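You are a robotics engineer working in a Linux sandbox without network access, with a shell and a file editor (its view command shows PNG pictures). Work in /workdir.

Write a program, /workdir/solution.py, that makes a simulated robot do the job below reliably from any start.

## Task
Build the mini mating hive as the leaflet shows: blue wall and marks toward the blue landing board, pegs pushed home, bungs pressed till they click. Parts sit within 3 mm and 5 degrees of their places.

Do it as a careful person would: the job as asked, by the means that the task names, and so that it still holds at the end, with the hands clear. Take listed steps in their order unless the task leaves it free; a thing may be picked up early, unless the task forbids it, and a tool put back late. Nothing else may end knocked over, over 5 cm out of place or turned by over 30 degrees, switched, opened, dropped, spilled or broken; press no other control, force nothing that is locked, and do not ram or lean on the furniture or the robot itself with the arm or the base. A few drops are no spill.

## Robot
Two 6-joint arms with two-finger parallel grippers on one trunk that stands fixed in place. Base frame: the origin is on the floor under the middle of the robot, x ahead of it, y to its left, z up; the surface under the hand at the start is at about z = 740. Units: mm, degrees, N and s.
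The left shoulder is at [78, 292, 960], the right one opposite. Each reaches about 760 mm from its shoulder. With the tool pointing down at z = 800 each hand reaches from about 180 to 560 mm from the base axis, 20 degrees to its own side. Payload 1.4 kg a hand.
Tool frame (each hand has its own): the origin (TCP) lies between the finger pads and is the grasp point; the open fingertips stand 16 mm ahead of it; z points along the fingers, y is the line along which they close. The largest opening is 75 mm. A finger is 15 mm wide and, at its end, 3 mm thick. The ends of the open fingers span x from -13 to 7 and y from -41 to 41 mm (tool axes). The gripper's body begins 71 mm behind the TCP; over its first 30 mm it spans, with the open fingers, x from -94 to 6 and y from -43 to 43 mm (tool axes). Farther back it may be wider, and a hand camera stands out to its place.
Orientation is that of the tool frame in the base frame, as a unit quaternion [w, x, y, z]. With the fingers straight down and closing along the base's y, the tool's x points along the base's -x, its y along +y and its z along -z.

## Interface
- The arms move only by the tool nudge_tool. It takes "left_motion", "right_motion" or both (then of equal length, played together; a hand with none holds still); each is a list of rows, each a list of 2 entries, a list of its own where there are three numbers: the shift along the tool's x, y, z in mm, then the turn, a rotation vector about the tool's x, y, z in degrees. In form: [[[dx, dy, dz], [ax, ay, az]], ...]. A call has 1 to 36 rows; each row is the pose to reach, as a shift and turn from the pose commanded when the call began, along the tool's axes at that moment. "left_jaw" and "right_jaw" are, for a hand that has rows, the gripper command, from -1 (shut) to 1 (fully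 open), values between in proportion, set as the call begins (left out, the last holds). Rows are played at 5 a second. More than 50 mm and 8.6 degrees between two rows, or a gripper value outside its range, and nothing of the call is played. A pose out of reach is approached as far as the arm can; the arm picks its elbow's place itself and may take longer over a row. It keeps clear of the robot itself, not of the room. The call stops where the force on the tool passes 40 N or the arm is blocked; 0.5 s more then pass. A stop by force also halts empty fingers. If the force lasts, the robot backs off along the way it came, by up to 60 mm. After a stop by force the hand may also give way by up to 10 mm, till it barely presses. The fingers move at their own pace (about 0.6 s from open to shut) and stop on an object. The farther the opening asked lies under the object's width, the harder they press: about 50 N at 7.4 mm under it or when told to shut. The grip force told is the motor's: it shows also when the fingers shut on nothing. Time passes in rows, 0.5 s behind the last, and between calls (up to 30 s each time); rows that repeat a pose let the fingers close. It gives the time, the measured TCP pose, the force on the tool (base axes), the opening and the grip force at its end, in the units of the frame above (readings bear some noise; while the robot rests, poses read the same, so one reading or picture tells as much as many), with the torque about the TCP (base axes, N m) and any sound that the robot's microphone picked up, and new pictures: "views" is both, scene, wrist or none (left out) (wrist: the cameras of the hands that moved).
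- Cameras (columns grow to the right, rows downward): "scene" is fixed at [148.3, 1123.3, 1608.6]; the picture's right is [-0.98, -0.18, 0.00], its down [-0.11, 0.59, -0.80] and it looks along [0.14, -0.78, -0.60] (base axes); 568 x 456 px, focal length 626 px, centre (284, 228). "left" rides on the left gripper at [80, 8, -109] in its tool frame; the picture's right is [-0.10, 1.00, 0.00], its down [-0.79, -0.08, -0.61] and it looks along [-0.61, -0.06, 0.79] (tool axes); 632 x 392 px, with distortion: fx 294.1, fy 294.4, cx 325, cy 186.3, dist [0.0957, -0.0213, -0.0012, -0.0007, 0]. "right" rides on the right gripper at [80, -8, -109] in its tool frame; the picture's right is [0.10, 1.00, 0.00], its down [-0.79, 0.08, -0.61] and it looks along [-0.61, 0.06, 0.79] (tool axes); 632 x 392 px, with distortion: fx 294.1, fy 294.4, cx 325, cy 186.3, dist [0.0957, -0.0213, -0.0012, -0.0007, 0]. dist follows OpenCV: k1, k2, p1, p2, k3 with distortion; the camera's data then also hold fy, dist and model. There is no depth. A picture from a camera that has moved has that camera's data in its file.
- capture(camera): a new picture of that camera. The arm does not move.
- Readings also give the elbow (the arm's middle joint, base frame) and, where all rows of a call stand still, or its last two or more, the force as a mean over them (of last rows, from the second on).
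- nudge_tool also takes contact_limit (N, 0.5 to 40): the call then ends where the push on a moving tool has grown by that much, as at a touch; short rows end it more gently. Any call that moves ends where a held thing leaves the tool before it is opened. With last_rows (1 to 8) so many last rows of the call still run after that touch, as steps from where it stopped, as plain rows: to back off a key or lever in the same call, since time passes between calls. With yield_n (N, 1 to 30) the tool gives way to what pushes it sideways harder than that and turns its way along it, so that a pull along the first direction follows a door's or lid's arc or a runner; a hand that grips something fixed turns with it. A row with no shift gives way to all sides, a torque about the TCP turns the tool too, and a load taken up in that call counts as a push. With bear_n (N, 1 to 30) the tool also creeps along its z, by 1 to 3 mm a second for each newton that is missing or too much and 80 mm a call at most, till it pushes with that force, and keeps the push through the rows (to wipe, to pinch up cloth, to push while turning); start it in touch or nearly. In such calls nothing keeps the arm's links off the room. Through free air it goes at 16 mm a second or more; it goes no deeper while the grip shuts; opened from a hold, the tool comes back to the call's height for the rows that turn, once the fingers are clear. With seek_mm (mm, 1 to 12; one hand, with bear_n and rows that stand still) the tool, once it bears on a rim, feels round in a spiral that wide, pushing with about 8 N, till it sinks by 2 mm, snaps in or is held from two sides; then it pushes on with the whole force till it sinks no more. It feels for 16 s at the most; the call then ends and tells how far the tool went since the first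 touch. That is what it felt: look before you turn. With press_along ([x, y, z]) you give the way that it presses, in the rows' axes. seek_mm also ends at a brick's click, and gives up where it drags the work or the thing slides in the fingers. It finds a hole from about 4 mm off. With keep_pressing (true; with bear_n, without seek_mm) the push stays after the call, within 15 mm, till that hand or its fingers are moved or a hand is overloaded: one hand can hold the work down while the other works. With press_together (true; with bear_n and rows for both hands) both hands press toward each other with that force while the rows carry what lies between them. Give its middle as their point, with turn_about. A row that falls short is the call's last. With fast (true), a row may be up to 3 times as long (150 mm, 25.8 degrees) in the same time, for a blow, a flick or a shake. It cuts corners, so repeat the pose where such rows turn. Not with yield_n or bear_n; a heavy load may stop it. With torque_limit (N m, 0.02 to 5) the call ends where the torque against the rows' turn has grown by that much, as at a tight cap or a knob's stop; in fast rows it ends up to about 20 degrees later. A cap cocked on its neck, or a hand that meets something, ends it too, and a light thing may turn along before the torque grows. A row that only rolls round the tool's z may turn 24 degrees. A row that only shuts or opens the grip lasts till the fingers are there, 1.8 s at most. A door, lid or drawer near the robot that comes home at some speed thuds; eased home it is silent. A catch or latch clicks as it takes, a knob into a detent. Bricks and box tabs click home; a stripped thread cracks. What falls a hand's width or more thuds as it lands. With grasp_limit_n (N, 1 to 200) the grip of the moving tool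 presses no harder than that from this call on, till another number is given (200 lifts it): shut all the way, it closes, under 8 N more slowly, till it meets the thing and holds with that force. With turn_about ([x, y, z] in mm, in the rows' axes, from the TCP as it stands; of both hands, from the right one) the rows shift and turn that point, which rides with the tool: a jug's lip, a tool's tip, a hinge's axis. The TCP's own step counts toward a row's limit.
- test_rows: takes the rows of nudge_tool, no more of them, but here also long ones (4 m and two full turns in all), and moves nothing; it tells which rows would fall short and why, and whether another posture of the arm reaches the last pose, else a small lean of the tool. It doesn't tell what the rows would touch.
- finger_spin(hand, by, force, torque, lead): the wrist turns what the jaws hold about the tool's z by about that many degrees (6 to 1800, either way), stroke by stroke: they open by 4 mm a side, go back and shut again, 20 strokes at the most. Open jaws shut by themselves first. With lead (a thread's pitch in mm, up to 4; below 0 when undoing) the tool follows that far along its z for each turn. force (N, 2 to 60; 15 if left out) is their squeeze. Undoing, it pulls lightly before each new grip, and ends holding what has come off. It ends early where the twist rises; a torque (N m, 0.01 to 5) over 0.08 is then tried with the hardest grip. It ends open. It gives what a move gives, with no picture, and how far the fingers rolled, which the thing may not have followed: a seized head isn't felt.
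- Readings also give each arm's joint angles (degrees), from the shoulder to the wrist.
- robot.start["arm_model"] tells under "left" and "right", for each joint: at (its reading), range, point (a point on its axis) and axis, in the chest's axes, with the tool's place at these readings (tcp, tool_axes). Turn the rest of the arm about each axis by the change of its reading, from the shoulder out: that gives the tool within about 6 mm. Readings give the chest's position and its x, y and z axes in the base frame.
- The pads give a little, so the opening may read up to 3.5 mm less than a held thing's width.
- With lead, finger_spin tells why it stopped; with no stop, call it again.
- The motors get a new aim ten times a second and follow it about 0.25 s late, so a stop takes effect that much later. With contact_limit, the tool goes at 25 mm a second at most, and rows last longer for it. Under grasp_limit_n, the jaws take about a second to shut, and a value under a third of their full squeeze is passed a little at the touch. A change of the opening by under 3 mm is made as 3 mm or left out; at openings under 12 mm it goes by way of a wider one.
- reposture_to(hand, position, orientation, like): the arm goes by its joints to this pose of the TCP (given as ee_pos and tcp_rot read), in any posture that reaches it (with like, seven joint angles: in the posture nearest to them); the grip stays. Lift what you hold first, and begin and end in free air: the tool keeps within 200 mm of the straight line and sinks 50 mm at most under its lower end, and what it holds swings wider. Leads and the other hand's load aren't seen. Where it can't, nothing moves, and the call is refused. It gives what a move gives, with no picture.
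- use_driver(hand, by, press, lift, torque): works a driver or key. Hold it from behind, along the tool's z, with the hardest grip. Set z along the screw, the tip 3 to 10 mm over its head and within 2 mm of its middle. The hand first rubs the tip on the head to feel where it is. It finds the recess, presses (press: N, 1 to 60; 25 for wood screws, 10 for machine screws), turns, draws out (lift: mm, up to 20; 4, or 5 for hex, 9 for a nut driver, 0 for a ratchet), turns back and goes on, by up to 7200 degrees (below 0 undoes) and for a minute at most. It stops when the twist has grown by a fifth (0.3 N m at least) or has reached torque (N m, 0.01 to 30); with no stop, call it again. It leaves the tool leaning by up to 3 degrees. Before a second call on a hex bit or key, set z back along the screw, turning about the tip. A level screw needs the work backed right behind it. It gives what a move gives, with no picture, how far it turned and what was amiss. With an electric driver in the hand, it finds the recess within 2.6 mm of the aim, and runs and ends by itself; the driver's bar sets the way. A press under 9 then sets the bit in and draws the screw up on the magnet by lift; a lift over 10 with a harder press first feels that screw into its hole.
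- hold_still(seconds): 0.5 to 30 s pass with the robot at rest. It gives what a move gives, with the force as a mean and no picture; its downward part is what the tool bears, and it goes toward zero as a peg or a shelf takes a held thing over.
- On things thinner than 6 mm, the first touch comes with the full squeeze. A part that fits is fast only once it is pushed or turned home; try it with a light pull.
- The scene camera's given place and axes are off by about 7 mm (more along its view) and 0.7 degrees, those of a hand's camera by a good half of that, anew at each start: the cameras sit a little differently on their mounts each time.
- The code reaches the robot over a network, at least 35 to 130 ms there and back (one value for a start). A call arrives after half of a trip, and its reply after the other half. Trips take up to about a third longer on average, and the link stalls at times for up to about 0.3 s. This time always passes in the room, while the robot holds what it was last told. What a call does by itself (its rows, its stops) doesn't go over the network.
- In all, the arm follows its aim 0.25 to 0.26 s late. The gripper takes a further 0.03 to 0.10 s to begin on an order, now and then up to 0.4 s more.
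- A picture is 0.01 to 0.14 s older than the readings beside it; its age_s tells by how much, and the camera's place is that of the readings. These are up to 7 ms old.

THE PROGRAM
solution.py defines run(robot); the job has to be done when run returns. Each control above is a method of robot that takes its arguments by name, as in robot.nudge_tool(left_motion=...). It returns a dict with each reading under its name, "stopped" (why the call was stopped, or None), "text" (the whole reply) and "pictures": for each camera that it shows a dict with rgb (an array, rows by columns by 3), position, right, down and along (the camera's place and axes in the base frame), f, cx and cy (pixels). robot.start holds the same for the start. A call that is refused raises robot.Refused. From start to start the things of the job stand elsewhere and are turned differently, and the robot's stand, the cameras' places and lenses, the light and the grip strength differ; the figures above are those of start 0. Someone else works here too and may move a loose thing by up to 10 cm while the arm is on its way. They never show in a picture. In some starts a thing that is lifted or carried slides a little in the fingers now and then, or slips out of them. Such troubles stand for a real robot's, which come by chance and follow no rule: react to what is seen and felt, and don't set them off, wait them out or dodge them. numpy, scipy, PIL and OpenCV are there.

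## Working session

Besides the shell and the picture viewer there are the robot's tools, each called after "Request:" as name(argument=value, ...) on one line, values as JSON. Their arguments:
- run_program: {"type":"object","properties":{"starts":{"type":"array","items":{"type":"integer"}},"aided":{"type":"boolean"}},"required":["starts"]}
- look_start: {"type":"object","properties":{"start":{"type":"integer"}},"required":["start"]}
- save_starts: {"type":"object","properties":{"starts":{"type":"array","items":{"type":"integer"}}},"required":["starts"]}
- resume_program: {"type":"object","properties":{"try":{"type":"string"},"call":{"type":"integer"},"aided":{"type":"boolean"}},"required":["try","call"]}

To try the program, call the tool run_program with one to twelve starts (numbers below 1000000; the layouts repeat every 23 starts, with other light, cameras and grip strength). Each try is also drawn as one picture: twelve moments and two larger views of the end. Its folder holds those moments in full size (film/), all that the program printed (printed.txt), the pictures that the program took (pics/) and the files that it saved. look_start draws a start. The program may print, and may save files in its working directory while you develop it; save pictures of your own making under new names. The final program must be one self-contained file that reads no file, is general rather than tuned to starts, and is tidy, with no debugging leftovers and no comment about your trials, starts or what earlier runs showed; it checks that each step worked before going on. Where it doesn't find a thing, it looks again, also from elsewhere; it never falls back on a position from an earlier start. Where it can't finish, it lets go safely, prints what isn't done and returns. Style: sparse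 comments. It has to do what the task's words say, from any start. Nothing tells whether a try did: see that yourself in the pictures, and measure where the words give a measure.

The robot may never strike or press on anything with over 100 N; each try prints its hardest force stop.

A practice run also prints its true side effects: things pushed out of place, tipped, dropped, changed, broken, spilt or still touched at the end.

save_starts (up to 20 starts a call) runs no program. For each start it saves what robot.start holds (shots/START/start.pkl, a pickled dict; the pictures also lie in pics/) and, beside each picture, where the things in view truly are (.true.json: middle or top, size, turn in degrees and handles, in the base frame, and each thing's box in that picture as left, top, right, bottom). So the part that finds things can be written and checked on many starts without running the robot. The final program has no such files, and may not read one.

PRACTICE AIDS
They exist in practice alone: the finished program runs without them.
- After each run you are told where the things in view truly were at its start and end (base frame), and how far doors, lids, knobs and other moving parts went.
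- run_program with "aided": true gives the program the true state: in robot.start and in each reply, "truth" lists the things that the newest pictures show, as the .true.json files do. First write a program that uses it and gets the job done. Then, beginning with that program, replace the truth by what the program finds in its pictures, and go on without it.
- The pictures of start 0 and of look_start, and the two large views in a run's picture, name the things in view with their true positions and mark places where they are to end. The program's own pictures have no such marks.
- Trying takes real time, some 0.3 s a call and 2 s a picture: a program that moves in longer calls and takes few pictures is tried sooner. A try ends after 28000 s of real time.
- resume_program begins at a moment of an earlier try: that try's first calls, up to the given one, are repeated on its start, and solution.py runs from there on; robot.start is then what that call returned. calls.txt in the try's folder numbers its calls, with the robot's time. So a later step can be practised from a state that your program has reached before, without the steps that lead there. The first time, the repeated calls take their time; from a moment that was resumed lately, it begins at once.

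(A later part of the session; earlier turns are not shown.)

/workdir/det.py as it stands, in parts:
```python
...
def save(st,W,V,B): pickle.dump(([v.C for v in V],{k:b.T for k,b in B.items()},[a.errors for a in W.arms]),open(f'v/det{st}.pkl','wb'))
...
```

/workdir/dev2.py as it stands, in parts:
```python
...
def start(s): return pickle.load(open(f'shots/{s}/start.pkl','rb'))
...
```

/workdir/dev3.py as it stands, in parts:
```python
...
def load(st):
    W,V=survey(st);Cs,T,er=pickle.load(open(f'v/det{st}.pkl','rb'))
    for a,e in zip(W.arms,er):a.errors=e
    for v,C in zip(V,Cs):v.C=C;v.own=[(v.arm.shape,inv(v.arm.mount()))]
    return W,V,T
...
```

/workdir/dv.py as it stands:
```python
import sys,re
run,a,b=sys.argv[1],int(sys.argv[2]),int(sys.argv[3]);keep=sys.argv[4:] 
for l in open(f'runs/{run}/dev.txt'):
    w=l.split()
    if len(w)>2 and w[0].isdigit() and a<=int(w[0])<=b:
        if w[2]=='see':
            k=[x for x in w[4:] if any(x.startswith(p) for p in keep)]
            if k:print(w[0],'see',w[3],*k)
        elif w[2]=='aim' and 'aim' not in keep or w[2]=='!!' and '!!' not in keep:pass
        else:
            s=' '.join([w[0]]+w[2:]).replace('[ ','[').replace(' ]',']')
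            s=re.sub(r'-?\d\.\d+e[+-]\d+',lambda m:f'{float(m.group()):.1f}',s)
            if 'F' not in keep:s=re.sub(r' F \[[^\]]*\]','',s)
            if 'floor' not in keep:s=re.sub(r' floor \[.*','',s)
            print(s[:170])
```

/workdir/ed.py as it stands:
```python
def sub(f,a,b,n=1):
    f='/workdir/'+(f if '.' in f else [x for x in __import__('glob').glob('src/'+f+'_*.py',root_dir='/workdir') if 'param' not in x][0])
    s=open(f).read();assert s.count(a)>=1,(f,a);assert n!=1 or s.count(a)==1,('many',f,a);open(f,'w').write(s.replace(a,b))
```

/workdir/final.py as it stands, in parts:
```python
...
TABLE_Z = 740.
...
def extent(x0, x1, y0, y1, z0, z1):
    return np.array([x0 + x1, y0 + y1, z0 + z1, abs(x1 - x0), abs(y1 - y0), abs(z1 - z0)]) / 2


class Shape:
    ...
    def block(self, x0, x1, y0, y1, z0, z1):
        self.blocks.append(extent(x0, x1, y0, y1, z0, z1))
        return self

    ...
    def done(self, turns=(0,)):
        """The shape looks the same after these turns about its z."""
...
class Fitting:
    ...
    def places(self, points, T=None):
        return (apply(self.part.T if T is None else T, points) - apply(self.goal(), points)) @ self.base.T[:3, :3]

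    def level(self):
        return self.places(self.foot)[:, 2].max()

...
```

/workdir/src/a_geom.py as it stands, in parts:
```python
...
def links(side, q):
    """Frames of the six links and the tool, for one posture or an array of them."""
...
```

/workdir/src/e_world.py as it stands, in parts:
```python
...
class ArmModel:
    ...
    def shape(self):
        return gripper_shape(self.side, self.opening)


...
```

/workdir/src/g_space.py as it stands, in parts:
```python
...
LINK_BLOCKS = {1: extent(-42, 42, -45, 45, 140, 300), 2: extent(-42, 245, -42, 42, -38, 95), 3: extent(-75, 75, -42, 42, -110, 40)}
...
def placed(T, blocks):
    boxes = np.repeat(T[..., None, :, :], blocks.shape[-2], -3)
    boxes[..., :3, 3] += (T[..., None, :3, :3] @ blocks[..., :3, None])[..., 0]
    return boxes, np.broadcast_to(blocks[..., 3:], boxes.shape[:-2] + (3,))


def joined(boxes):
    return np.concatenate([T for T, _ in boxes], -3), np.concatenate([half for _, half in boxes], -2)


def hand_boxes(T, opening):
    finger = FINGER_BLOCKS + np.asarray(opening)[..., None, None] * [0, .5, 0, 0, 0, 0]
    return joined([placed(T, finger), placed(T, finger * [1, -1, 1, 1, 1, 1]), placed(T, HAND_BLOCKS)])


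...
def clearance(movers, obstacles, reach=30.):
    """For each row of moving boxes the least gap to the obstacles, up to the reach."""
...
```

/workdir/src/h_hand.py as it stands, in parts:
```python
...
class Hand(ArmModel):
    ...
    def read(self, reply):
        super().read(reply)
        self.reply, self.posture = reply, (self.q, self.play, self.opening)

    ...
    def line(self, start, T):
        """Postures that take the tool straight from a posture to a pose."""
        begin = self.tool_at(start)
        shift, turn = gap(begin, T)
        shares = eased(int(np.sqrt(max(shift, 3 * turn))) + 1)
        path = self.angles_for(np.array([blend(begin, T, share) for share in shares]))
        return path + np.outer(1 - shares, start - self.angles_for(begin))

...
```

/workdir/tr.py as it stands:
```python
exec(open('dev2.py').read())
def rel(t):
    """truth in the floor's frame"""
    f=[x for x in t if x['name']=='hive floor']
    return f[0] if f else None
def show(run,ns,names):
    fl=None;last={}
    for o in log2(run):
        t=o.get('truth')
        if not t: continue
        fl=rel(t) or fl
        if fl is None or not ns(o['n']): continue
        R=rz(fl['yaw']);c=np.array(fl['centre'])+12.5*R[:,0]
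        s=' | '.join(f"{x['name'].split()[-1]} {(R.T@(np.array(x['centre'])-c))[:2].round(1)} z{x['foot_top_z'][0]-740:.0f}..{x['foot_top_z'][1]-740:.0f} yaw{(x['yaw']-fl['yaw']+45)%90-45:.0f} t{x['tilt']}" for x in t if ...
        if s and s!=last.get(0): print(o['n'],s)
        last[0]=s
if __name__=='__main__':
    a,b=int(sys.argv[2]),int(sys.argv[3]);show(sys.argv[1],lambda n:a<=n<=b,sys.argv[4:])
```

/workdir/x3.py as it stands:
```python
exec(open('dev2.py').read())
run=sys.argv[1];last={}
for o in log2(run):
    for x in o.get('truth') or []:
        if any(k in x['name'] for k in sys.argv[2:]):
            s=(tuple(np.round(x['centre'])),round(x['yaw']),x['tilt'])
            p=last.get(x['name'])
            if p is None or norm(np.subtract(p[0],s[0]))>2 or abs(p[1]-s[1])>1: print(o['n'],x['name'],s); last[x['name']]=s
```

```bash
cd /workdir && grep -l "leant" runs/02[4-7]_start*/dev.txt; grep -h "leant" runs/02[4-7]_start*/dev.txt | sed 's/.*\[//' | sort | uniq -c | sort -rn | head; cat > lq.py <<'E'
import sys,pickle,numpy as np
L=pickle.load(open(f'runs/{sys.argv[1]}/log.pk','rb'))
print(type(L),len(L))
o=L[540]; print(type(o), o.keys() if isinstance(o,dict) else [type(x) for x in o])
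E
python3 lq.py 027_start23; cat src/z_log.py | head -70; sed -n '/^def arm_boxes/,/^def find_path/p' src/g_space.py
```

```text
runs/027_start23/dev.txt
     11 'the left forearm leant on something, up to 9 N']
     10 'the left forearm leant on something, up to 10 N']
      1 'the left forearm leant on something, up to 27 N']
      1 'the left forearm leant on something, up to 25 N']
      1 'the left forearm leant on something, up to 22 N']
      1 'the left forearm leant on something, up to 21 N']
<class 'dict'> 27

import pickle, time, os, traceback
DEV = dict(n=0, t=0., file=None, cpu=time.process_time())


def say(*a):
    if DEV["file"] is None:
        DEV["file"] = open(DEV.get("path", "dev.txt"), "w")
    print(f"{DEV['n']:4d} {DEV['t']:5.0f}", *a, file=DEV["file"], flush=True)


def short(b):
    return "".join(w[:3] for w in b.name.split()[:1]) + (b.name[-4] if "rack" in b.name else "") + str(b.world.bodies.index(b) - 6 if b.name in ("long wall", "frame", "peg", "bung") else "")


class Logged:
    def __init__(self, robot, first=0):
        self.robot, self.file, self.start = robot, open("log.pk", "wb"), robot.start
        DEV["n"] = first
        self.note("start", {}, robot.start)

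    def note(self, name, kw, o):
        o = dict(o)
        o["pictures"] = {k: {a: b for a, b in p.items() if a != "rgb"} for k, p in o.get("pictures", {}).items()}
        o.update(n=DEV["n"], call=name, kw=kw)
        DEV["t"] = o.get("t", DEV["t"])
        text = o.get("text", "")
        extra = [l for l in text.split("\n") if l and not l.startswith(("t: ", "stops so far", "left_", "right_", "chest ", "left joints", "right joints"))]
        if o.get("stopped") or extra and name != "start":
            say("   !!", o.get("stopped"), str(extra)[:300])
        pickle.dump(o, self.file)
        self.file.flush()

    def __getattr__(self, name):
        f = getattr(self.robot, name)
        if name == "Refused":
            return f

        def call(*a, **kw):
            if DEV["t"] > globals().get("CAP", 1e9): raise Cap
            o = f(*a, **kw)
            DEV["n"] += 1
            self.note(name, kw, o)
            return o
        return call


def state_of(B):
    things = B.hands + B.world.bodies
    ix = lambda x: None if x is None else things.index(x)
    return dict(P=B.world.P, n=DEV["n"], outline=B.outline, certainty={ix(k): v for k, v in B.certainty.items()}, unfilled=len(B.unfilled),
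                seated={ix(k): v for k, v in B.seated.items()}, samples=[B.samples.get(h) for h in B.hands],
                bodies=[(ix(b.parent), b.local, b.known) for b in B.world.bodies],
                hands=[{**{k: v for k, v in h.__dict__.items() if k not in ("world", "robot", "load", "reply", "cached")}, "load": ix(h.load)} for h in B.hands])


def checkpoint(B):
    pickle.dump({**state_of(B), "samples": [v and v.__dict__ for v in state_of(B)["samples"]]}, open(f"cp{DEV['n']}.pk", "wb"))
    say("CHECKPOINT", len(SEATS) - len(B.unfilled), "cpu", round(time.process_time() - DEV["cpu"]), "rss", __import__("resource").getrusage(0).ru_maxrss // 1024)


def load_state(B, s):
    things = B.hands + B.world.bodies
    at = lambda k: None if k is None else things[k]
    B.world.P, B.outline = s["P"], s["outline"]
    B.room.shape = room_shape(B.outline)
    B.certainty = {at(k): v for k, v in s["certainty"].items()}
    B.unfilled, B.seated = list(SEATS[len(SEATS) - s["unfilled"]:]), {at(k): v for k, v in s["seated"].items()}
    for b, (p, T, known) in zip(B.world.bodies, s["bodies"]):
        b.parent, b.local, b.known = at(p), T, known
def arm_boxes(arm, q, opening, load=None):
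    """Boxes of an arm at these motor angles, with the part that it holds."""
    frames = [arm.base() @ frame for frame in links(arm.side, arm.true_angles(q, 0))]
    boxes = [hand_boxes(frames[6], opening)] + [placed(frames[k], block[None]) for k, block in LINK_BLOCKS.items()]
    return joined(boxes + ([placed(frames[6] @ load.local, load.shape.blocks)] if load else []))


def separation(A, a, B, b):
    """The widest gap between pairs of boxes along any separating axis; negative where they overlap."""
    M = inv(A) @ B
    R, Q, t, i, j = M[:, :3, :3], abs(M[:, :3, :3]), M[:, :3, 3:], [1, 2, 0], [2, 0, 1]
    a, b = a[:, :, None], b[:, None, :]
    faces_a = abs(t) - a - (Q * b).sum(2, keepdims=True)
    faces_b = abs((t * R).sum(1, keepdims=True)) - b - (Q * a).sum(1, keepdims=True)
    edges = abs(t[:, j] * R[:, i] - t[:, i] * R[:, j]) - a[:, i] * Q[:, j] - a[:, j] * Q[:, i] - b[:, :, i] * Q[:, :, j] - b[:, :, j] * Q[:, :, i]
    edges = np.where(Q < .999, edges / np.sqrt(np.maximum(1 - Q * Q, 1e-3)), -1e3)
    return np.maximum(np.maximum(faces_a, faces_b), edges).max((1, 2), initial=-1e3)


def clearance(movers, obstacles, reach=30.):
    """For each row of moving boxes the least gap to the obstacles, up to the reach."""
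    (A, a), (B, b), result = movers, obstacles, np.full(len(movers[0]), float(reach))
    span = (abs(B[:, :3, :3]) @ b[..., None])[..., 0] + reach
    for first in range(0, len(A), 200):
        T, half = A[first:first + 200].reshape(-1, 4, 4), a[first:first + 200].reshape(-1, 3)
        size = (abs(T[:, :3, :3]) @ half[..., None])[..., 0]
        low, high = T[:, :3, 3] - size, T[:, :3, 3] + size
        near = np.flatnonzero(((B[:, :3, 3] + span > np.fmin.reduce(low)) & (B[:, :3, 3] - span < np.fmax.reduce(high))).all(1))
        touching = True
        for k in range(3):
            touching = touching & (B[near, k, 3] + span[near, k] > low[:, k, None]) & (B[near, k, 3] - span[near, k] < high[:, k, None])
        i, j = np.nonzero(touching)
        np.minimum.at(result, first + i // A.shape[1], separation(T[i], half[i], B[near[j]], b[near[j]]))
    return result


def arm_room(arm, q, opening, obstacles, reach=30., load=None):
    """The clearance of postures. The robot keeps its hands off its own plate by what its motors read, not by where they truly are."""
    own = clearance(hand_boxes(forward(arm.side, q), opening), placed(np.eye(4), ROBOT_PLATE[None]), reach + 4) - 4
    return np.minimum(clearance(arm_boxes(arm, q, opening, load), obstacles, reach), own)


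def strain(q):
    """How awkward a posture is; infinite where the arm cannot hold it."""
    spare = np.minimum(q - np.maximum(Q_MIN, [-120, -45, 33, -90, 20, -120]), np.minimum(Q_MAX, [120, 120, 170, 90, 160, 120]) - q)
    cost = (np.maximum(1 - spare / [20, 20, 20, 8, 25, 15], 0) ** 2).sum(-1) + (abs(q[..., 4] - 90) / 70) ** 2
    return np.where((spare > .5).all(-1), cost, np.inf)


def find_path(side, start, goal, room):Traceback (most recent call last):
  File "/workdir/lq.py", line 4, in <module>
    o=L[540]; print(type(o), o.keys() if isinstance(o,dict) else [type(x) for x in o])
      ~^^^^^
KeyError: 540
```

```bash
cd /workdir && cat > lq.py <<'E'
import sys,pickle,numpy as np
f=open(f'runs/{sys.argv[1]}/log.pk','rb'); L=[]
try:
    while 1: L.append(pickle.load(f))
except EOFError: pass
for o in L[int(sys.argv[2]):int(sys.argv[3])]:
    print(o['n'],o['call'],[k for k in o['kw'] if 'motion' in k],'L',o['left_ee_pos'],o['left_joint angles'],'el',o['left_elbow'],'R',o['right_ee_pos'],o['right_joint angles'],o['right_elbow'], 'LEANT' if 'leant' in o['text'] else '')
E
python3 lq.py 027_start23 536 553; sed -n '1,/^def arm_boxes/p' src/g_space.py; sed -n '/^def find_path/,/^def /p' src/g_space.py; ls runs/027_start23/film
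```

```text
536 nudge_tool ['right_motion'] L [239.9, 582.9, 1029.1] [-57.5, 9.5, 0.0, 82.4, 71.9, 90.2, -0.3] el [94.1, 353.9, 1220.2] R [384.4, -177.2, 772.0] [23.7, 21.0, 0.0, 138.0, -9.6, 102.7, 26.1] [165.0, -254.1, 1205.9] 
537 nudge_tool ['right_motion'] L [239.8, 582.9, 1029.2] [-57.5, 9.5, 0.0, 82.4, 71.9, 90.2, -0.3] el [94.1, 353.9, 1220.2] R [383.1, -177.5, 796.9] [23.7, 15.8, 0.0, 136.7, -2.7, 102.8, 26.1] [143.9, -263.0, 1214.0] 
538 nudge_tool ['right_motion'] L [239.8, 582.9, 1029.2] [-57.5, 9.5, 0.0, 82.4, 71.9, 90.2, -0.3] el [94.1, 353.9, 1220.2] R [383.0, -177.5, 797.0] [23.7, 15.8, 0.0, 136.6, -2.6, 102.8, 26.1] [143.9, -263.0, 1214.0] 
539 nudge_tool ['right_motion'] L [239.6, 582.9, 1029.2] [-57.5, 9.5, 0.0, 82.4, 71.9, 90.2, -0.3] el [94.1, 353.9, 1220.2] R [377.6, 137.8, 922.8] [57.6, 52.4, 0.0, 43.0, 64.0, 113.6, 55.1] [183.1, -106.0, 1121.0] 
540 nudge_tool ['right_motion'] L [239.4, 583.0, 1029.2] [-57.5, 9.4, 0.0, 82.4, 71.9, 90.2, -0.3] el [94.0, 353.1, 1220.0] R [377.6, 137.8, 922.5] [57.6, 52.5, 0.0, 43.1, 64.0, 113.7, 55.1] [183.1, -106.0, 1121.0] 
541 nudge_tool ['right_motion'] L [239.4, 583.0, 1029.2] [-57.5, 9.4, 0.0, 82.5, 71.9, 90.2, -0.3] el [94.0, 353.1, 1220.0] R [378.0, 136.9, 941.7] [57.5, 54.9, 0.0, 34.1, 70.8, 113.6, 55.0] [187.1, -101.2, 1111.8] 
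542 nudge_tool ['right_motion'] L [239.4, 583.0, 1029.2] [-57.5, 9.4, 0.0, 82.5, 71.9, 90.2, -0.3] el [94.0, 353.1, 1220.0] R [378.0, 136.8, 941.6] [57.5, 54.8, 0.0, 34.3, 70.7, 113.6, 55.0] [187.1, -101.2, 1111.8] 
543 nudge_tool ['left_motion'] L [272.2, 211.1, 1073.1] [4.3, -32.5, 0.0, 114.6, 61.1, 56.0, -33.6] el [-61.0, 308.9, 1183.2] R [377.9, 136.9, 941.3] [57.5, 54.8, 0.0, 34.3, 70.7, 113.6, 55.0] [187.1, -101.2, 1111.8] 
544 nudge_tool ['left_motion'] L [272.1, 211.0, 1073.1] [4.3, -32.5, 0.0, 114.6, 61.1, 55.9, -33.6] el [-61.0, 308.9, 1183.2] R [378.0, 136.9, 941.2] [57.5, 54.8, 0.0, 34.3, 70.7, 113.6, 55.0] [187.1, -101.2, 1111.8] 
545 nudge_tool ['left_motion'] L [179.8, 78.0, 1010.2] [95.2, -4.3, 0.0, 117.9, 83.5, 158.4, 107.8] el [59.8, 300.2, 1223.2] R [377.7, 136.7, 941.0] [57.5, 54.9, 0.0, 34.3, 70.7, 113.6, 55.0] [187.1, -101.2, 1111.8] LEANT
546 nudge_tool ['left_motion'] L [180.0, 77.9, 1010.4] [95.2, -4.4, 0.0, 117.9, 83.5, 158.5, 107.8] el [59.8, 300.2, 1223.2] R [377.7, 136.7, 940.9] [57.5, 54.9, 0.0, 34.3, 70.7, 113.6, 55.0] [187.1, -101.2, 1111.8] LEANT
547 nudge_tool ['right_motion'] L [180.1, 77.9, 1010.5] [95.2, -4.3, 0.0, 117.9, 83.5, 158.6, 107.7] el [59.8, 300.2, 1223.2] R [383.7, 131.3, 923.2] [56.7, 51.7, 0.0, 44.5, 63.3, 113.8, 54.7] [184.9, -109.9, 1123.9] LEANT
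548 nudge_tool ['left_motion'] L [177.4, 71.2, 989.0] [95.3, -3.0, 0.0, 121.0, 77.0, 157.9, 106.0] el [58.8, 294.0, 1224.0] R [384.4, 131.1, 923.7] [56.7, 51.6, 0.0, 44.5, 63.1, 113.8, 54.7] [184.9, -109.9, 1123.9] LEANT
549 nudge_tool ['left_motion', 'right_motion'] L [177.4, 71.2, 988.7] [95.3, -3.0, 0.0, 121.0, 76.9, 157.9, 106.0] el [58.8, 294.0, 1224.0] R [384.4, 131.1, 923.7] [56.7, 51.6, 0.0, 44.5, 63.1, 113.8, 54.7] [184.9, -109.9, 1123.9] LEANT
550 nudge_tool ['right_motion'] L [177.4, 71.3, 988.6] [95.3, -3.0, 0.0, 121.1, 76.9, 157.9, 105.9] el [58.8, 294.0, 1224.0] R [381.4, 140.7, 918.5] [57.5, 53.0, 0.0, 43.2, 62.6, 113.7, 55.2] [184.0, -104.9, 1119.0] LEANT
551 nudge_tool ['left_motion', 'right_motion'] L [177.4, 71.3, 988.5] [95.3, -3.0, 0.0, 121.1, 76.9, 157.9, 105.9] el [58.8, 294.0, 1224.0] R [381.4, 140.8, 918.5] [57.5, 53.0, 0.0, 43.2, 62.6, 113.7, 55.2] [184.0, -104.9, 1119.0] LEANT
552 nudge_tool ['right_motion'] L [177.4, 71.6, 988.3] [95.3, -3.0, 0.0, 121.1, 76.9, 157.9, 105.9] el [58.8, 294.0, 1224.0] R [380.5, 134.8, 916.0] [57.2, 50.6, 0.0, 48.2, 59.9, 113.8, 54.8] [180.9, -112.0, 1127.0] LEANT

# ---------------------------------------------------------------- room to move (boxes: their poses and half sizes)

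MM_PER_DEGREE = np.array([8, 8, 7, 4, 3.5, 2.5])
ROBOT_PLATE = extent(-160, 165, -440, 440, 790, 869)
LINK_BLOCKS = {1: extent(-42, 42, -45, 45, 140, 300), 2: extent(-42, 245, -42, 42, -38, 95), 3: extent(-75, 75, -42, 42, -110, 40)}
HAND_BLOCKS = np.array([extent(-97, 9, -47, 47, -104, -64), extent(-82, -6, -38, 38, -170, -104),
                        extent(-6, 62, -24, 24, -160, -104), extent(58, 104, -28, 28, -142, -90)])


def finger_blocks():
    z, back, _, outer = np.array(FINGER[::-1]).T
    cuts = [16, 11, 4, -8, -18, -28, -38, -70]
    return np.array([extent(np.interp(low, z, back), 6.5, 0, np.interp(low, z, outer), low, high) for high, low in zip(cuts, cuts[1:])])


FINGER_BLOCKS = finger_blocks()


def placed(T, blocks):
    boxes = np.repeat(T[..., None, :, :], blocks.shape[-2], -3)
    boxes[..., :3, 3] += (T[..., None, :3, :3] @ blocks[..., :3, None])[..., 0]
    return boxes, np.broadcast_to(blocks[..., 3:], boxes.shape[:-2] + (3,))


def joined(boxes):
    return np.concatenate([T for T, _ in boxes], -3), np.concatenate([half for _, half in boxes], -2)


def hand_boxes(T, opening):
    finger = FINGER_BLOCKS + np.asarray(opening)[..., None, None] * [0, .5, 0, 0, 0, 0]
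    return joined([placed(T, finger), placed(T, finger * [1, -1, 1, 1, 1, 1]), placed(T, HAND_BLOCKS)])


def arm_boxes(arm, q, opening, load=None):
def find_path(side, start, goal, room):
    """Postures from start to goal between which straight moves keep clear; room gives the clearance of postures."""
    ends = np.array([start, goal])
    cramped = room(ends)

    def free(q):
        ramps = .7 * cramped - 1 + margin / 120 * cdist(q * MM_PER_DEGREE, ends * MM_PER_DEGREE)
        return room(q) >= np.minimum(ramps.min(1), margin)

    def passable(a, b):
        q = np.linspace(a, b, int(norm((a - b) * MM_PER_DEGREE) / 14) + 3)[1:-1]
        return free(q[len(q) // 6::len(q) // 3 + 1]).all() and free(q).all()

    for count, margin in ((150, 22), (400, 20), (600, 13)):
        if passable(start, goal):
            return ends
        along, size = np.clip(rng.uniform(-.5, 1.5, (count, 1)), 0, 1), rng.uniform(0, count / 250, (count, 1))
        Ts = forward(side, start + along * (goal - start))
        Ts[:, :3, 3] += rng.normal(size=(count, 3)) * 60 * size + rng.uniform(10, 180, (count, 1)) * UP
        nodes = inverse(side, Ts) + rng.normal(size=(count, 6)) * [4, 4, 6, 14, 12, 18] * size
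        nodes[:, 3] = np.minimum(nodes[:, 3], 84)
        nodes = nodes[strain(nodes) < 3]
        nodes = np.vstack([ends, nodes[free(nodes)]])
        lengths, proven = cdist(nodes * MM_PER_DEGREE, nodes * MM_PER_DEGREE) ** 1.15 + 150, set()
        for _ in range(count):
            previous, path = dijkstra(lengths, indices=0, return_predecessors=True)[1], [1]
            if previous[1] < 0:
                break
            while path[0]:
                path.insert(0, previous[path[0]])
            for a, b in zip(path, path[1:]):
                if (a, b) not in proven and not passable(nodes[a], nodes[b]):
                    lengths[a, b] = lengths[b, a] = 0
                    break
                proven.add((a, b))
            else:
                return nodes[path]
    return None


# ---------------------------------------------------------------- grasps

PAD = np.array([(x, 0, z) for z in np.arange(15, -14, -2.) for x in np.arange(5.5, -26, -2) if x > -5.8 - .75 * (16 - z)])
HAND_CORNERS = np.array([(6.5, 0, 16), (-9, 0, 16), (-97, 47, -64), (9, 47, -64), (104, 28, -90)]).T
FINGER_PLAY, HOVER = 9.5, 55.


def backed(distance):
00_0s.png
01_52s.png
02_145s.png
03_227s.png
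04_352s.png
05_548s.png
06_880s.png
07_1081s.png
08_1338s.png
09_1663s.png
10_2054s.png
11_2501s.png
```

```bash
cd /workdir && sed -n '/^def links/,/^def inverse/p' src/a_geom.py; grep -n "Q_MIN\|Q_MAX" src/a_geom.py; cat > lq2.py <<'E'
import re,numpy as np,pickle,glob
exec(open('src/a_geom.py').read())
for q in ([95.2,-4.3,117.9,83.5,158.4,107.8],[95.3,-3,121,77,157.9,106]):
    print([f[:3,3].round().tolist() for f in links(1,np.array(q))])
# statistics of wrist places in all logs
out=[]
for d in sorted(glob.glob('runs/02[5-7]_start*')):
    f=open(d+'/log.pk','rb')
    try:
        while 1:
            o=pickle.load(f)
            for s,n in((1,'left'),(-1,'right')):
                a=o[n+'_joint angles']; out.append((s,a[0]*s,a[1],a[3],a[4],a[5],a[6],'leant' in o['text']))
    except EOFError: pass
out=np.array(out); np.save('qs.npy',out); print(len(out)); print(np.percentile(out[:,1:7],[0,.1,1,99,99.9,100],axis=0).round())
E
python3 lq2.py; rm -f v/a.png; python3 -c "
from PIL import Image
a=Image.open('runs/027_start23/film/07_1081s.png'); print(a.size); a.resize((a.width*2,a.height*2)).save('v/a.png')"
```

```text
def links(side, q):
    """Frames of the six links and the tool, for one posture or an array of them."""
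    angles = (np.asarray(q, float) - [0, 0, 90, 90, 90, 0]) * joint_signs(side) * RAD
    shifts = [(60, 300 * side, 960), (20, 0, 0), (0, 0, UPPER_ARM), (245, 0, 60), (0, 0, -74), (0, 0, 0)]
    frames, T = [], np.eye(4)
    for j, (axis, shift) in enumerate(zip(JOINT_AXES, shifts)):
        step = np.empty(angles.shape[:-1] + (4, 4))
        step[...] = pose(shift)
        a, b = (axis + 1) % 3, (axis + 2) % 3
        step[..., a, a] = step[..., b, b] = np.cos(angles[..., j])
        step[..., b, a] = np.sin(angles[..., j])
        step[..., a, b] = -step[..., b, a]
        T = T @ step
        frames.append(T)
    return frames + [T @ TOOL]


def forward(side, q):
    return links(side, q)[-1]


def inverse(side, T):
108:Q_MIN = np.array([-148., -88, 29.4, -88, 2, -118])
109:Q_MAX = np.array([173., 118, 175, 88, 178, 118])
[[60.0, 300.0, 960.0], [58.0, 280.0, 960.0], [60.0, 300.0, 1223.0], [37.0, 52.0, 1180.0], [39.0, 74.0, 1109.0], [39.0, 74.0, 1109.0], [180.0, 78.0, 1010.0]]
[[60.0, 300.0, 960.0], [58.0, 280.0, 960.0], [59.0, 294.0, 1224.0], [37.0, 50.0, 1162.0], [39.0, 69.0, 1090.0], [39.0, 69.0, 1090.0], [178.0, 71.0, 989.0]]
59530
[[ -94.  -44.   27.  -87.   19. -118.]
 [ -90.  -38.   32.  -70.   20. -117.]
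 [ -73.  -28.   41.  -54.   31. -109.]
 [  64.   64.  151.   85.  136.  109.]
 [  72.   72.  155.   87.  149.  116.]
 [  95.   81.  160.   88.  159.  117.]]
(640, 400)
```

View /workdir/v/a.png

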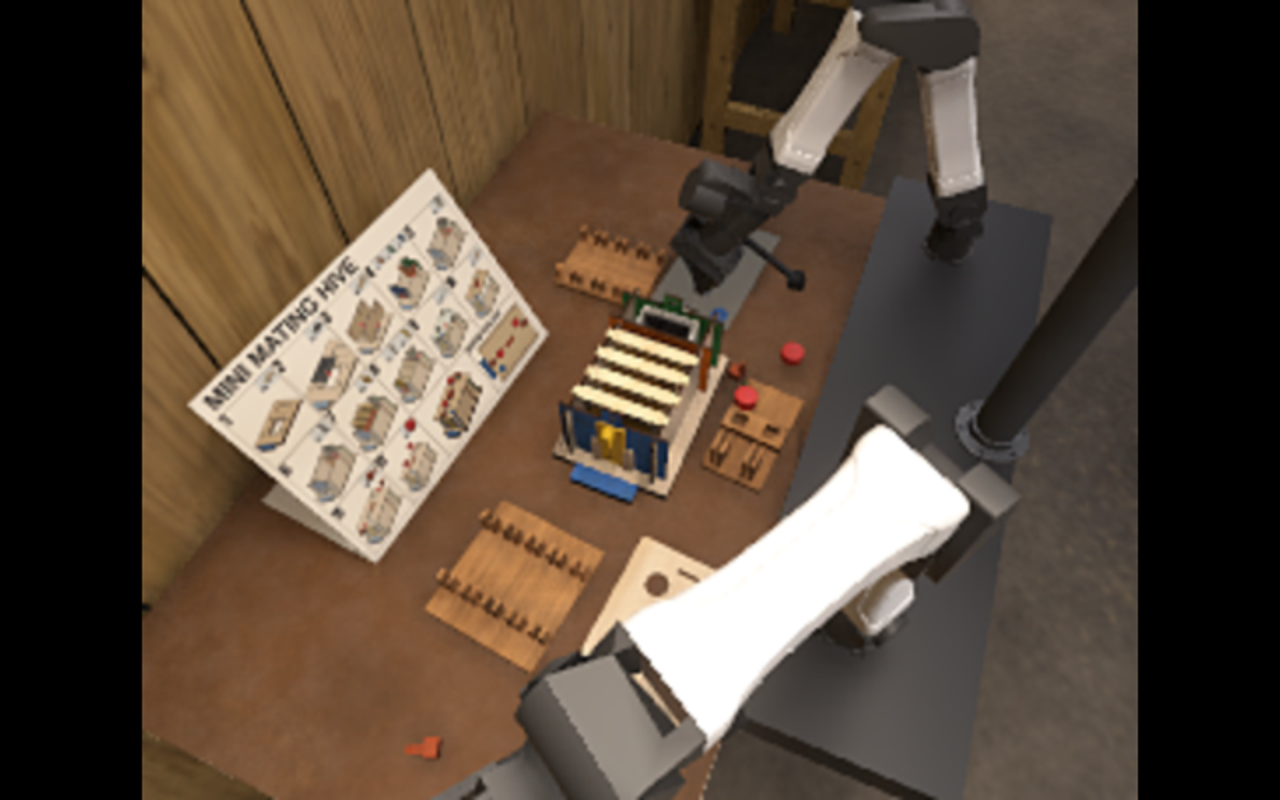

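```bash
cd /workdir && cat > mast.py <<'E'
import json,numpy as np,cv2,pickle,glob
from PIL import Image
ims=[]
for s in (0,5,9,14):
    st=pickle.load(open(f'shots/{s}/start.pkl','rb')); p=st['pictures']['scene']
    im=cv2.resize(p['rgb'],None,fx=1.4,fy=1.4,interpolation=cv2.INTER_CUBIC); im=np.clip(im*1.6,0,255).astype(np.uint8)
    def pr(X):
        d=np.array(X)-p['position']; z=d@p['along']; return (int(1.4*(p['cx']+p['f']*(d@p['right'])/z)),int(1.4*(p['cy']+p['f']*(d@p['down'])/z)))
    for x,c in ((0,(255,0,0)),(-40,(0,255,0)),(40,(0,120,255))):
        cv2.line(im,pr([x,0,857]),pr([x,0,1300]),c,1)
    ims.append(im[:440,-450:])
    print(p['position'],p['rgb'].shape)
Image.fromarray(np.hstack(ims)).save('v/a.png')
E
rm -f v/a.png; python3 mast.py
```

```text
[ 148.3 1123.3 1608.6] (456, 568, 3)
[-399.9  796.2 2257.3] (456, 568, 3)
[ 139.5   51.9 1863.9] (456, 568, 3)
[ -96.5 -340.9 1655.8] (456, 568, 3)
```

View /workdir/v/a.png

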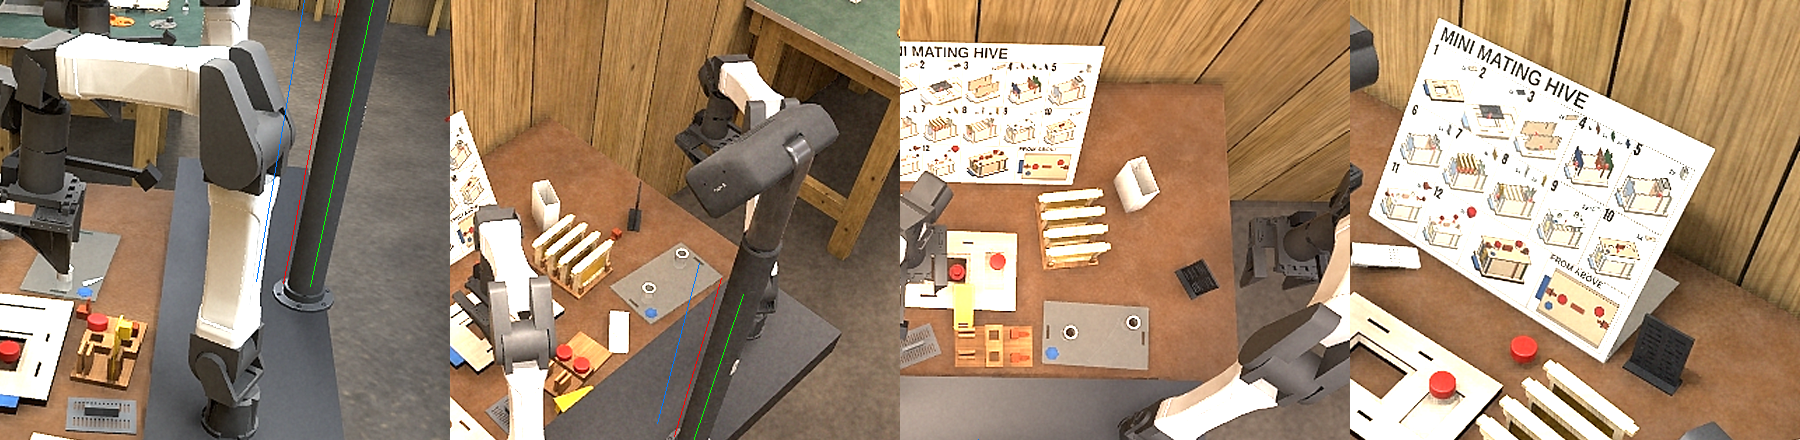

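```bash
cd /workdir && cat > e1.py <<'E'
from ed import sub
sub('c','''"""What surrounds a table with this outline, and the robot's own plate and shoulders."""''','''"""What surrounds a table with this outline, and the robot's own plate, shoulders and mast."""''')
sub('c','''    return shape.block(0, 1200, -1200, 1200, TABLE_Z - 200, TABLE_Z).done()''','''    return shape.block(-75, 8, -42, 42, 857, 1900).block(0, 1200, -1200, 1200, TABLE_Z - 200, TABLE_Z).done()''')
sub('k','''        for _ in range(8):
            before = self.places(self.middle) @ way
            if before > end or self.level() < caught or pull > 2.2:''','''        for _ in range(11):
            before = self.places(self.middle) @ way
            if before > end or self.level() < caught or pull > (2.2 if before > end - 2 else 3.2):''')
E
python3 e1.py; grep -n "room" src/*.py | grep -v "^src/t1\|z_log" | cut -c1-170; cat > lq3.py <<'E'
import numpy as np
for f in 'a_geom b_shape c_parts d_view e_world f_find g_space'.split(): exec(open(f'src/{f}.py').read())
out=np.load('qs.npy'); mast=placed(np.eye(4),extent(-75,8,-42,42,857,1900)[None])
for side in (1,-1):
    o=np.unique(out[out[:,0]==side].round(),axis=0); q=o[:,1:7].copy(); 
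    if side<0: q[:,4]=180-q[:,4] if 0 else q[:,4]
    frames=links(side,q)
    boxes=joined([hand_boxes(frames[6],75.)]+[placed(frames[k],b[None]) for k,b in LINK_BLOCKS.items()])
    c=clearance(boxes,mast,80)
    print(side,len(c),[(t,int((c<t).sum())) for t in (0,10,25,50)]); k=np.argsort(c)[:6]; print(np.c_[o[k],c[k].round()])
E
sed -n '/def read/,/def /p' src/e_world.py; python3 lq3.py
```

```text
src/c_parts.py:140:def room_shape(table):
src/e_world.py:9:    """A part. Its pose is kept relative to a parent: the room (None), a hand or another part."""
src/e_world.py:26:        """Adds uncertainty along the axes of a frame; by default the room's, at the body's origin."""
src/g_space.py:2:# ---------------------------------------------------------------- room to move (boxes: their poses and half sizes)
src/g_space.py:71:def arm_room(arm, q, opening, obstacles, reach=30., load=None):
src/g_space.py:84:def find_path(side, start, goal, room):
src/g_space.py:85:    """Postures from start to goal between which straight moves keep clear; room gives the clearance of postures."""
src/g_space.py:87:    cramped = room(ends)
src/g_space.py:91:        return room(q) >= np.minimum(ramps.min(1), margin)
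src/g_space.py:146:    rooms = [clearance(hand_boxes(poses @ backed(d), widths + FINGER_PLAY), placed(np.eye(4), shape.blocks), 3) for d in (0, 15, 35)]
src/g_space.py:147:    return np.min(rooms, 0) > 1.2
src/g_space.py:220:    """A cost for how little room the hand has at these poses and on its ways to them."""
src/g_space.py:221:    room = np.full(len(tools), 8.)
src/g_space.py:223:        alive = np.flatnonzero(room > .8)
src/g_space.py:225:        room[alive] = np.minimum(room[alive], arm_room(hand, q, widths[alive] + FINGER_PLAY, obstacles, 8 + extra) - extra + leeway)
src/g_space.py:226:    return np.where(room > .8, 3 / np.maximum(room, .8) - .375, np.inf)
src/i_site.py:21:        self.room, self.leaflet, self.floor, self.wall_rack, self.frame_rack, self.small_rack = (Body(self.world, *entry, loose=False) for entry in (
src/i_site.py:22:            ("room", room_shape(rect(-800, 2400, -2400, 2400))), ("leaflet", leaflet_shape()), ("floor", floor_shape()),
src/i_site.py:33:        self.room.reset(np.eye(4), np.zeros(6))
src/i_site.py:61:        path = find_path(hand.side, hand.q, goal, lambda q: arm_room(hand, q, widest, obstacles, load=hand.load))
src/i_site.py:199:        self.room.shape = room_shape(self.outline)
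src/j_route.py:151:        between, room, least = inv(poses[i]) @ self.shape.turns[k] @ self.poses[j], np.full(len(i), 8.), 2 if giver.load else 3
src/j_route.py:152:        room[between[:, 2, 2] > .95 - .5 * (norm(between[:, :3, 3], axis=1) < 70)] = 0
src/j_route.py:155:                alive = np.flatnonzero((room > least) & (widths[i] == width))
src/j_route.py:156:                room[alive] = np.minimum(room[alive], clearance(hand_boxes(between[alive] @ backed(taker_back), self.widths[j[alive]] + FINGER_PLAY),
src/j_route.py:158:        pair_costs = np.where(room > least, spent[i] + onward[j] + 8 / np.maximum(room, 1) - 1, np.inf)
src/j_route.py:176:        """Places on the table with room for the part, each with a cost."""
src/j_route.py:200:            roomy = clearance(placed((pose(10 * UP) @ move.details)[None], shape.blocks), self.obstacles)[0] > 5
src/j_route.py:201:            if roomy and crowding(hand, (move.details @ inv(local))[None], widths[:1], lifting(25), self.obstacles)[0] < np.inf:
src/j_route.py:212:        roomy = clearance(placed(pose(10 * UP) @ Ts, shape.blocks), self.at_end) > 8
src/j_route.py:213:        Ts, costs, onward = Ts[roomy], costs[roomy], np.full(roomy.sum(), 3 * DETOUR)
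src/l_job.py:19:    def roomy_opening(self, hand, T, width):
src/l_job.py:62:        self.reach(hand, aim, self.roomy_opening(hand, aim(), skewed_width(grasp.width, grasp.skew)), part, [hand, giver] if giver else [hand])
src/l_job.py:82:        hand.set_jaw(self.roomy_opening(hand, hand.T, width), grasp_limit_n=200)
src/l_job.py:261:            Fitting(self, hand, self.room, Seat("table", move.details)).run()
    def read(self, reply):
        q = np.delete(reply[self.name + "_joint angles"], 2)
        T = pose(reply[self.name + "_ee_pos"], quaternion_matrix(reply[self.name + "_tcp_rot"]))
        J = adjoint(inv(T)) @ joint_twists(self.side, q)
        weight = 1 / np.square([.12, .12, .12, .06, .06, .06])
        q = q + np.linalg.solve(J.T * weight @ J + np.eye(6) / .04 ** 2, J.T @ (weight * untwist(inv(forward(self.side, q)) @ T)))
        if self.command is None:
            self.command = self.q = q
        least, most = (np.tanh((self.command - q + stray) / self.PLAY_SCALE) for stray in (-.2, .2))
        self.assume(q, np.clip((self.link - q) / self.errors[self.PLAY], least, most), reply[self.name + "_gripper_width"])

    @property
    def link(self):
1 9394 [(0, 4), (10, 4), (25, 4), (50, 11)]
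[[  1.  95.  -4. 118.  84. 159. 108.   1. -19.]
 [  1.  95.  -4. 118.  84. 158. 108.   1. -19.]
 [  1.  95.  -3. 121.  77. 158. 106.   1. -19.]
 [  1.  81. -18. 122.  39. 128.  86.   0.  -4.]
 [  1.  68.   0. 118.  53. 112.  66.   0.  30.]
 [  1.  68.   1. 117.  53. 112.  66.   0.  31.]]
-1 7940 [(0, 0), (10, 1), (25, 4), (50, 8)]
[[ -1.  71.  40. 105.  57.  71.  36.   0.   9.]
 [ -1.  69.  40. 108.  52.  70.  38.   0.  15.]
 [ -1.  67.  38. 113.  48.  70.  40.   0.  17.]
 [ -1.  67.  42. 113.  44.  70.  40.   0.  17.]
 [ -1.  63.  21. 122.  42.  79.  48.   0.  27.]
 [ -1.  62.  22. 122.  42.  79.  48.   0.  31.]]
```

```bash
cd /workdir; sed -i 's/a\[0\]\*s/a[0]/' lq2.py && python3 lq2.py >/dev/null; python3 lq3.py | grep -A4 "^-1"; python3 tr.py 027_start27 66 100 screen 2>&1 | cut -c1-160 | head -20;  python3 dv.py 027_start27 67 101 scr 2>&1 | cut -c1-200 | head -40; python3 x3.py 027_start28 "long" 2>&1 | cut -c1-200 | tail -12; python3 dv.py 027_start28 98 200 lon 2>&1 | cut -c1-200 | head -50
```

```text
-1 7940 [(0, 0), (10, 0), (25, 17), (50, 34)]
[[ -1.  90.  16. 115.  -3. 149.  -6.   0.  10.]
 [ -1.  90.  16. 115.  -4. 149.  -6.   0.  10.]
 [ -1.  90.  16. 114.  -4. 149.  -6.   0.  10.]
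 [ -1.  72.  -3. 114.  47. 106.  46.   0.  14.]
66 screen [ -96.8 -157.5] z19..40 yaw21 t0
67 screen [-18.7 -48.1] z109..168 yaw26 t19
68 screen [-31.5 -56.3] z15..35 yaw41 t0
82 screen [-32.8 -96.4] z13..36 yaw41 t1
83 screen [-33.8 -97.4] z0..45 yaw40 t12
67 STAGED DROP screen [421. 35. 869.]
70 TROUBLE Trouble('staged drop')
71 DROPPED screen
71 find screen
79 see llll scr:19/818
79 search screen 0.75 True [411. 48. 759.] [76. 163. -0.]
79 moved by [34.8 162.2]
79 shove screen left True [-50. 6.] 8.0
83 TROUBLE Trouble('the screen cannot be grasped')
83 find screen
91 see llll scr:28/705
91 search screen 0.75 True [369. 52. 756.] [72. 153. 7.]
91 moved by [11.2 8.1]
91 shove screen left True [-45. -22.] inf
91 TROUBLE Trouble('the screen cannot be grasped')
91 find screen
100 see llrr scr:82/628
100 search screen 0.82 True [369. 52. 756.] [72. 153. 7.]
100 moved by [0.4 0.1]
100 shove screen left True [35. -35.] inf
100 TROUBLE Trouble('the screen cannot be grasped')
100 find screen
271 long side wall ((np.float64(518.0), np.float64(271.0), np.float64(800.0)), -97, 8)
271 long side wall ((np.float64(563.0), np.float64(369.0), np.float64(807.0)), -98, 0)
272 long side wall ((np.float64(518.0), np.float64(271.0), np.float64(800.0)), -97, 8)
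272 long side wall ((np.float64(563.0), np.float64(369.0), np.float64(807.0)), -98, 0)
273 long side wall ((np.float64(518.0), np.float64(271.0), np.float64(800.0)), -97, 8)
273 long side wall ((np.float64(563.0), np.float64(369.0), np.float64(807.0)), -98, 0)
274 long side wall ((np.float64(518.0), np.float64(271.0), np.float64(800.0)), -97, 8)
274 long side wall ((np.float64(563.0), np.float64(369.0), np.float64(807.0)), -98, 0)
275 long side wall ((np.float64(518.0), np.float64(271.0), np.float64(800.0)), -97, 8)
275 long side wall ((np.float64(563.0), np.float64(369.0), np.float64(807.0)), -98, 0)
276 long side wall ((np.float64(518.0), np.float64(271.0), np.float64(800.0)), -97, 8)
276 long side wall ((np.float64(563.0), np.float64(369.0), np.float64(807.0)), -98, 0)
98 STAGED DROP long wall [513. 280. 869.]
101 TROUBLE Trouble('staged drop')
102 DROPPED long wall
102 find long wall
110 see rllr lon3:19/1285 lon4:69/287
110 search long wall 0.13 True [515. 280. 779.] [8. -1. -90.]
152 see rllrllllllllllrrrrrrrrrr lon3:18/2248 lon4:85/1148
152 search long wall 0.13 False [515. 281. 778.] [9. -3. -90.]
152 TROUBLE Trouble('the long wall was not found')
152 find long wall
161 see lrll lon3:15/1247 lon4:84/263
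161 search floor 0.32 True [475. -3. 740.] [-0. -0. -91.]
161 search long wall 0.74 True [373. 337. 743.] [-68. -70. 70.]
161 moved by [220.3 176.7]
161 shove long wall left True [-48. 14.] inf
161 TROUBLE Trouble('the long wall cannot be grasped')
161 find floor
170 see lrrl lon3:68/25 lon4:36/130
170 search floor 0.96 True [475. -3. 740.] [-0. -0. -91.]
170 moved by [0.1 0.]
170 find long wall
178 see llll lon3:64/122 lon4:70/203
178 search long wall 0.66 True [374. 336. 741.] [-68. -72. 69.]
178 moved by [2.4 2.]
178 shove long wall left True [-9. -49.] inf
178 TROUBLE Trouble('the long wall cannot be grasped')
178 find long wall
186 see llll lon3:47/88 lon4:67/472
186 search long wall 0.48 True [369. 336. 741.] [-68. -70. 69.]
186 moved by [3.9 1.1]
186 find long wall
195 see lrll lon3:74/164 lon4:23/294
195 search long wall 0.67 True [370. 336. 741.] [-68. -70. 69.]
195 moved by [0.4 0.6]
195 shove long wall left True [23. 45.] inf
195 TROUBLE Trouble('the long wall cannot be grasped')
195 find long wall
```

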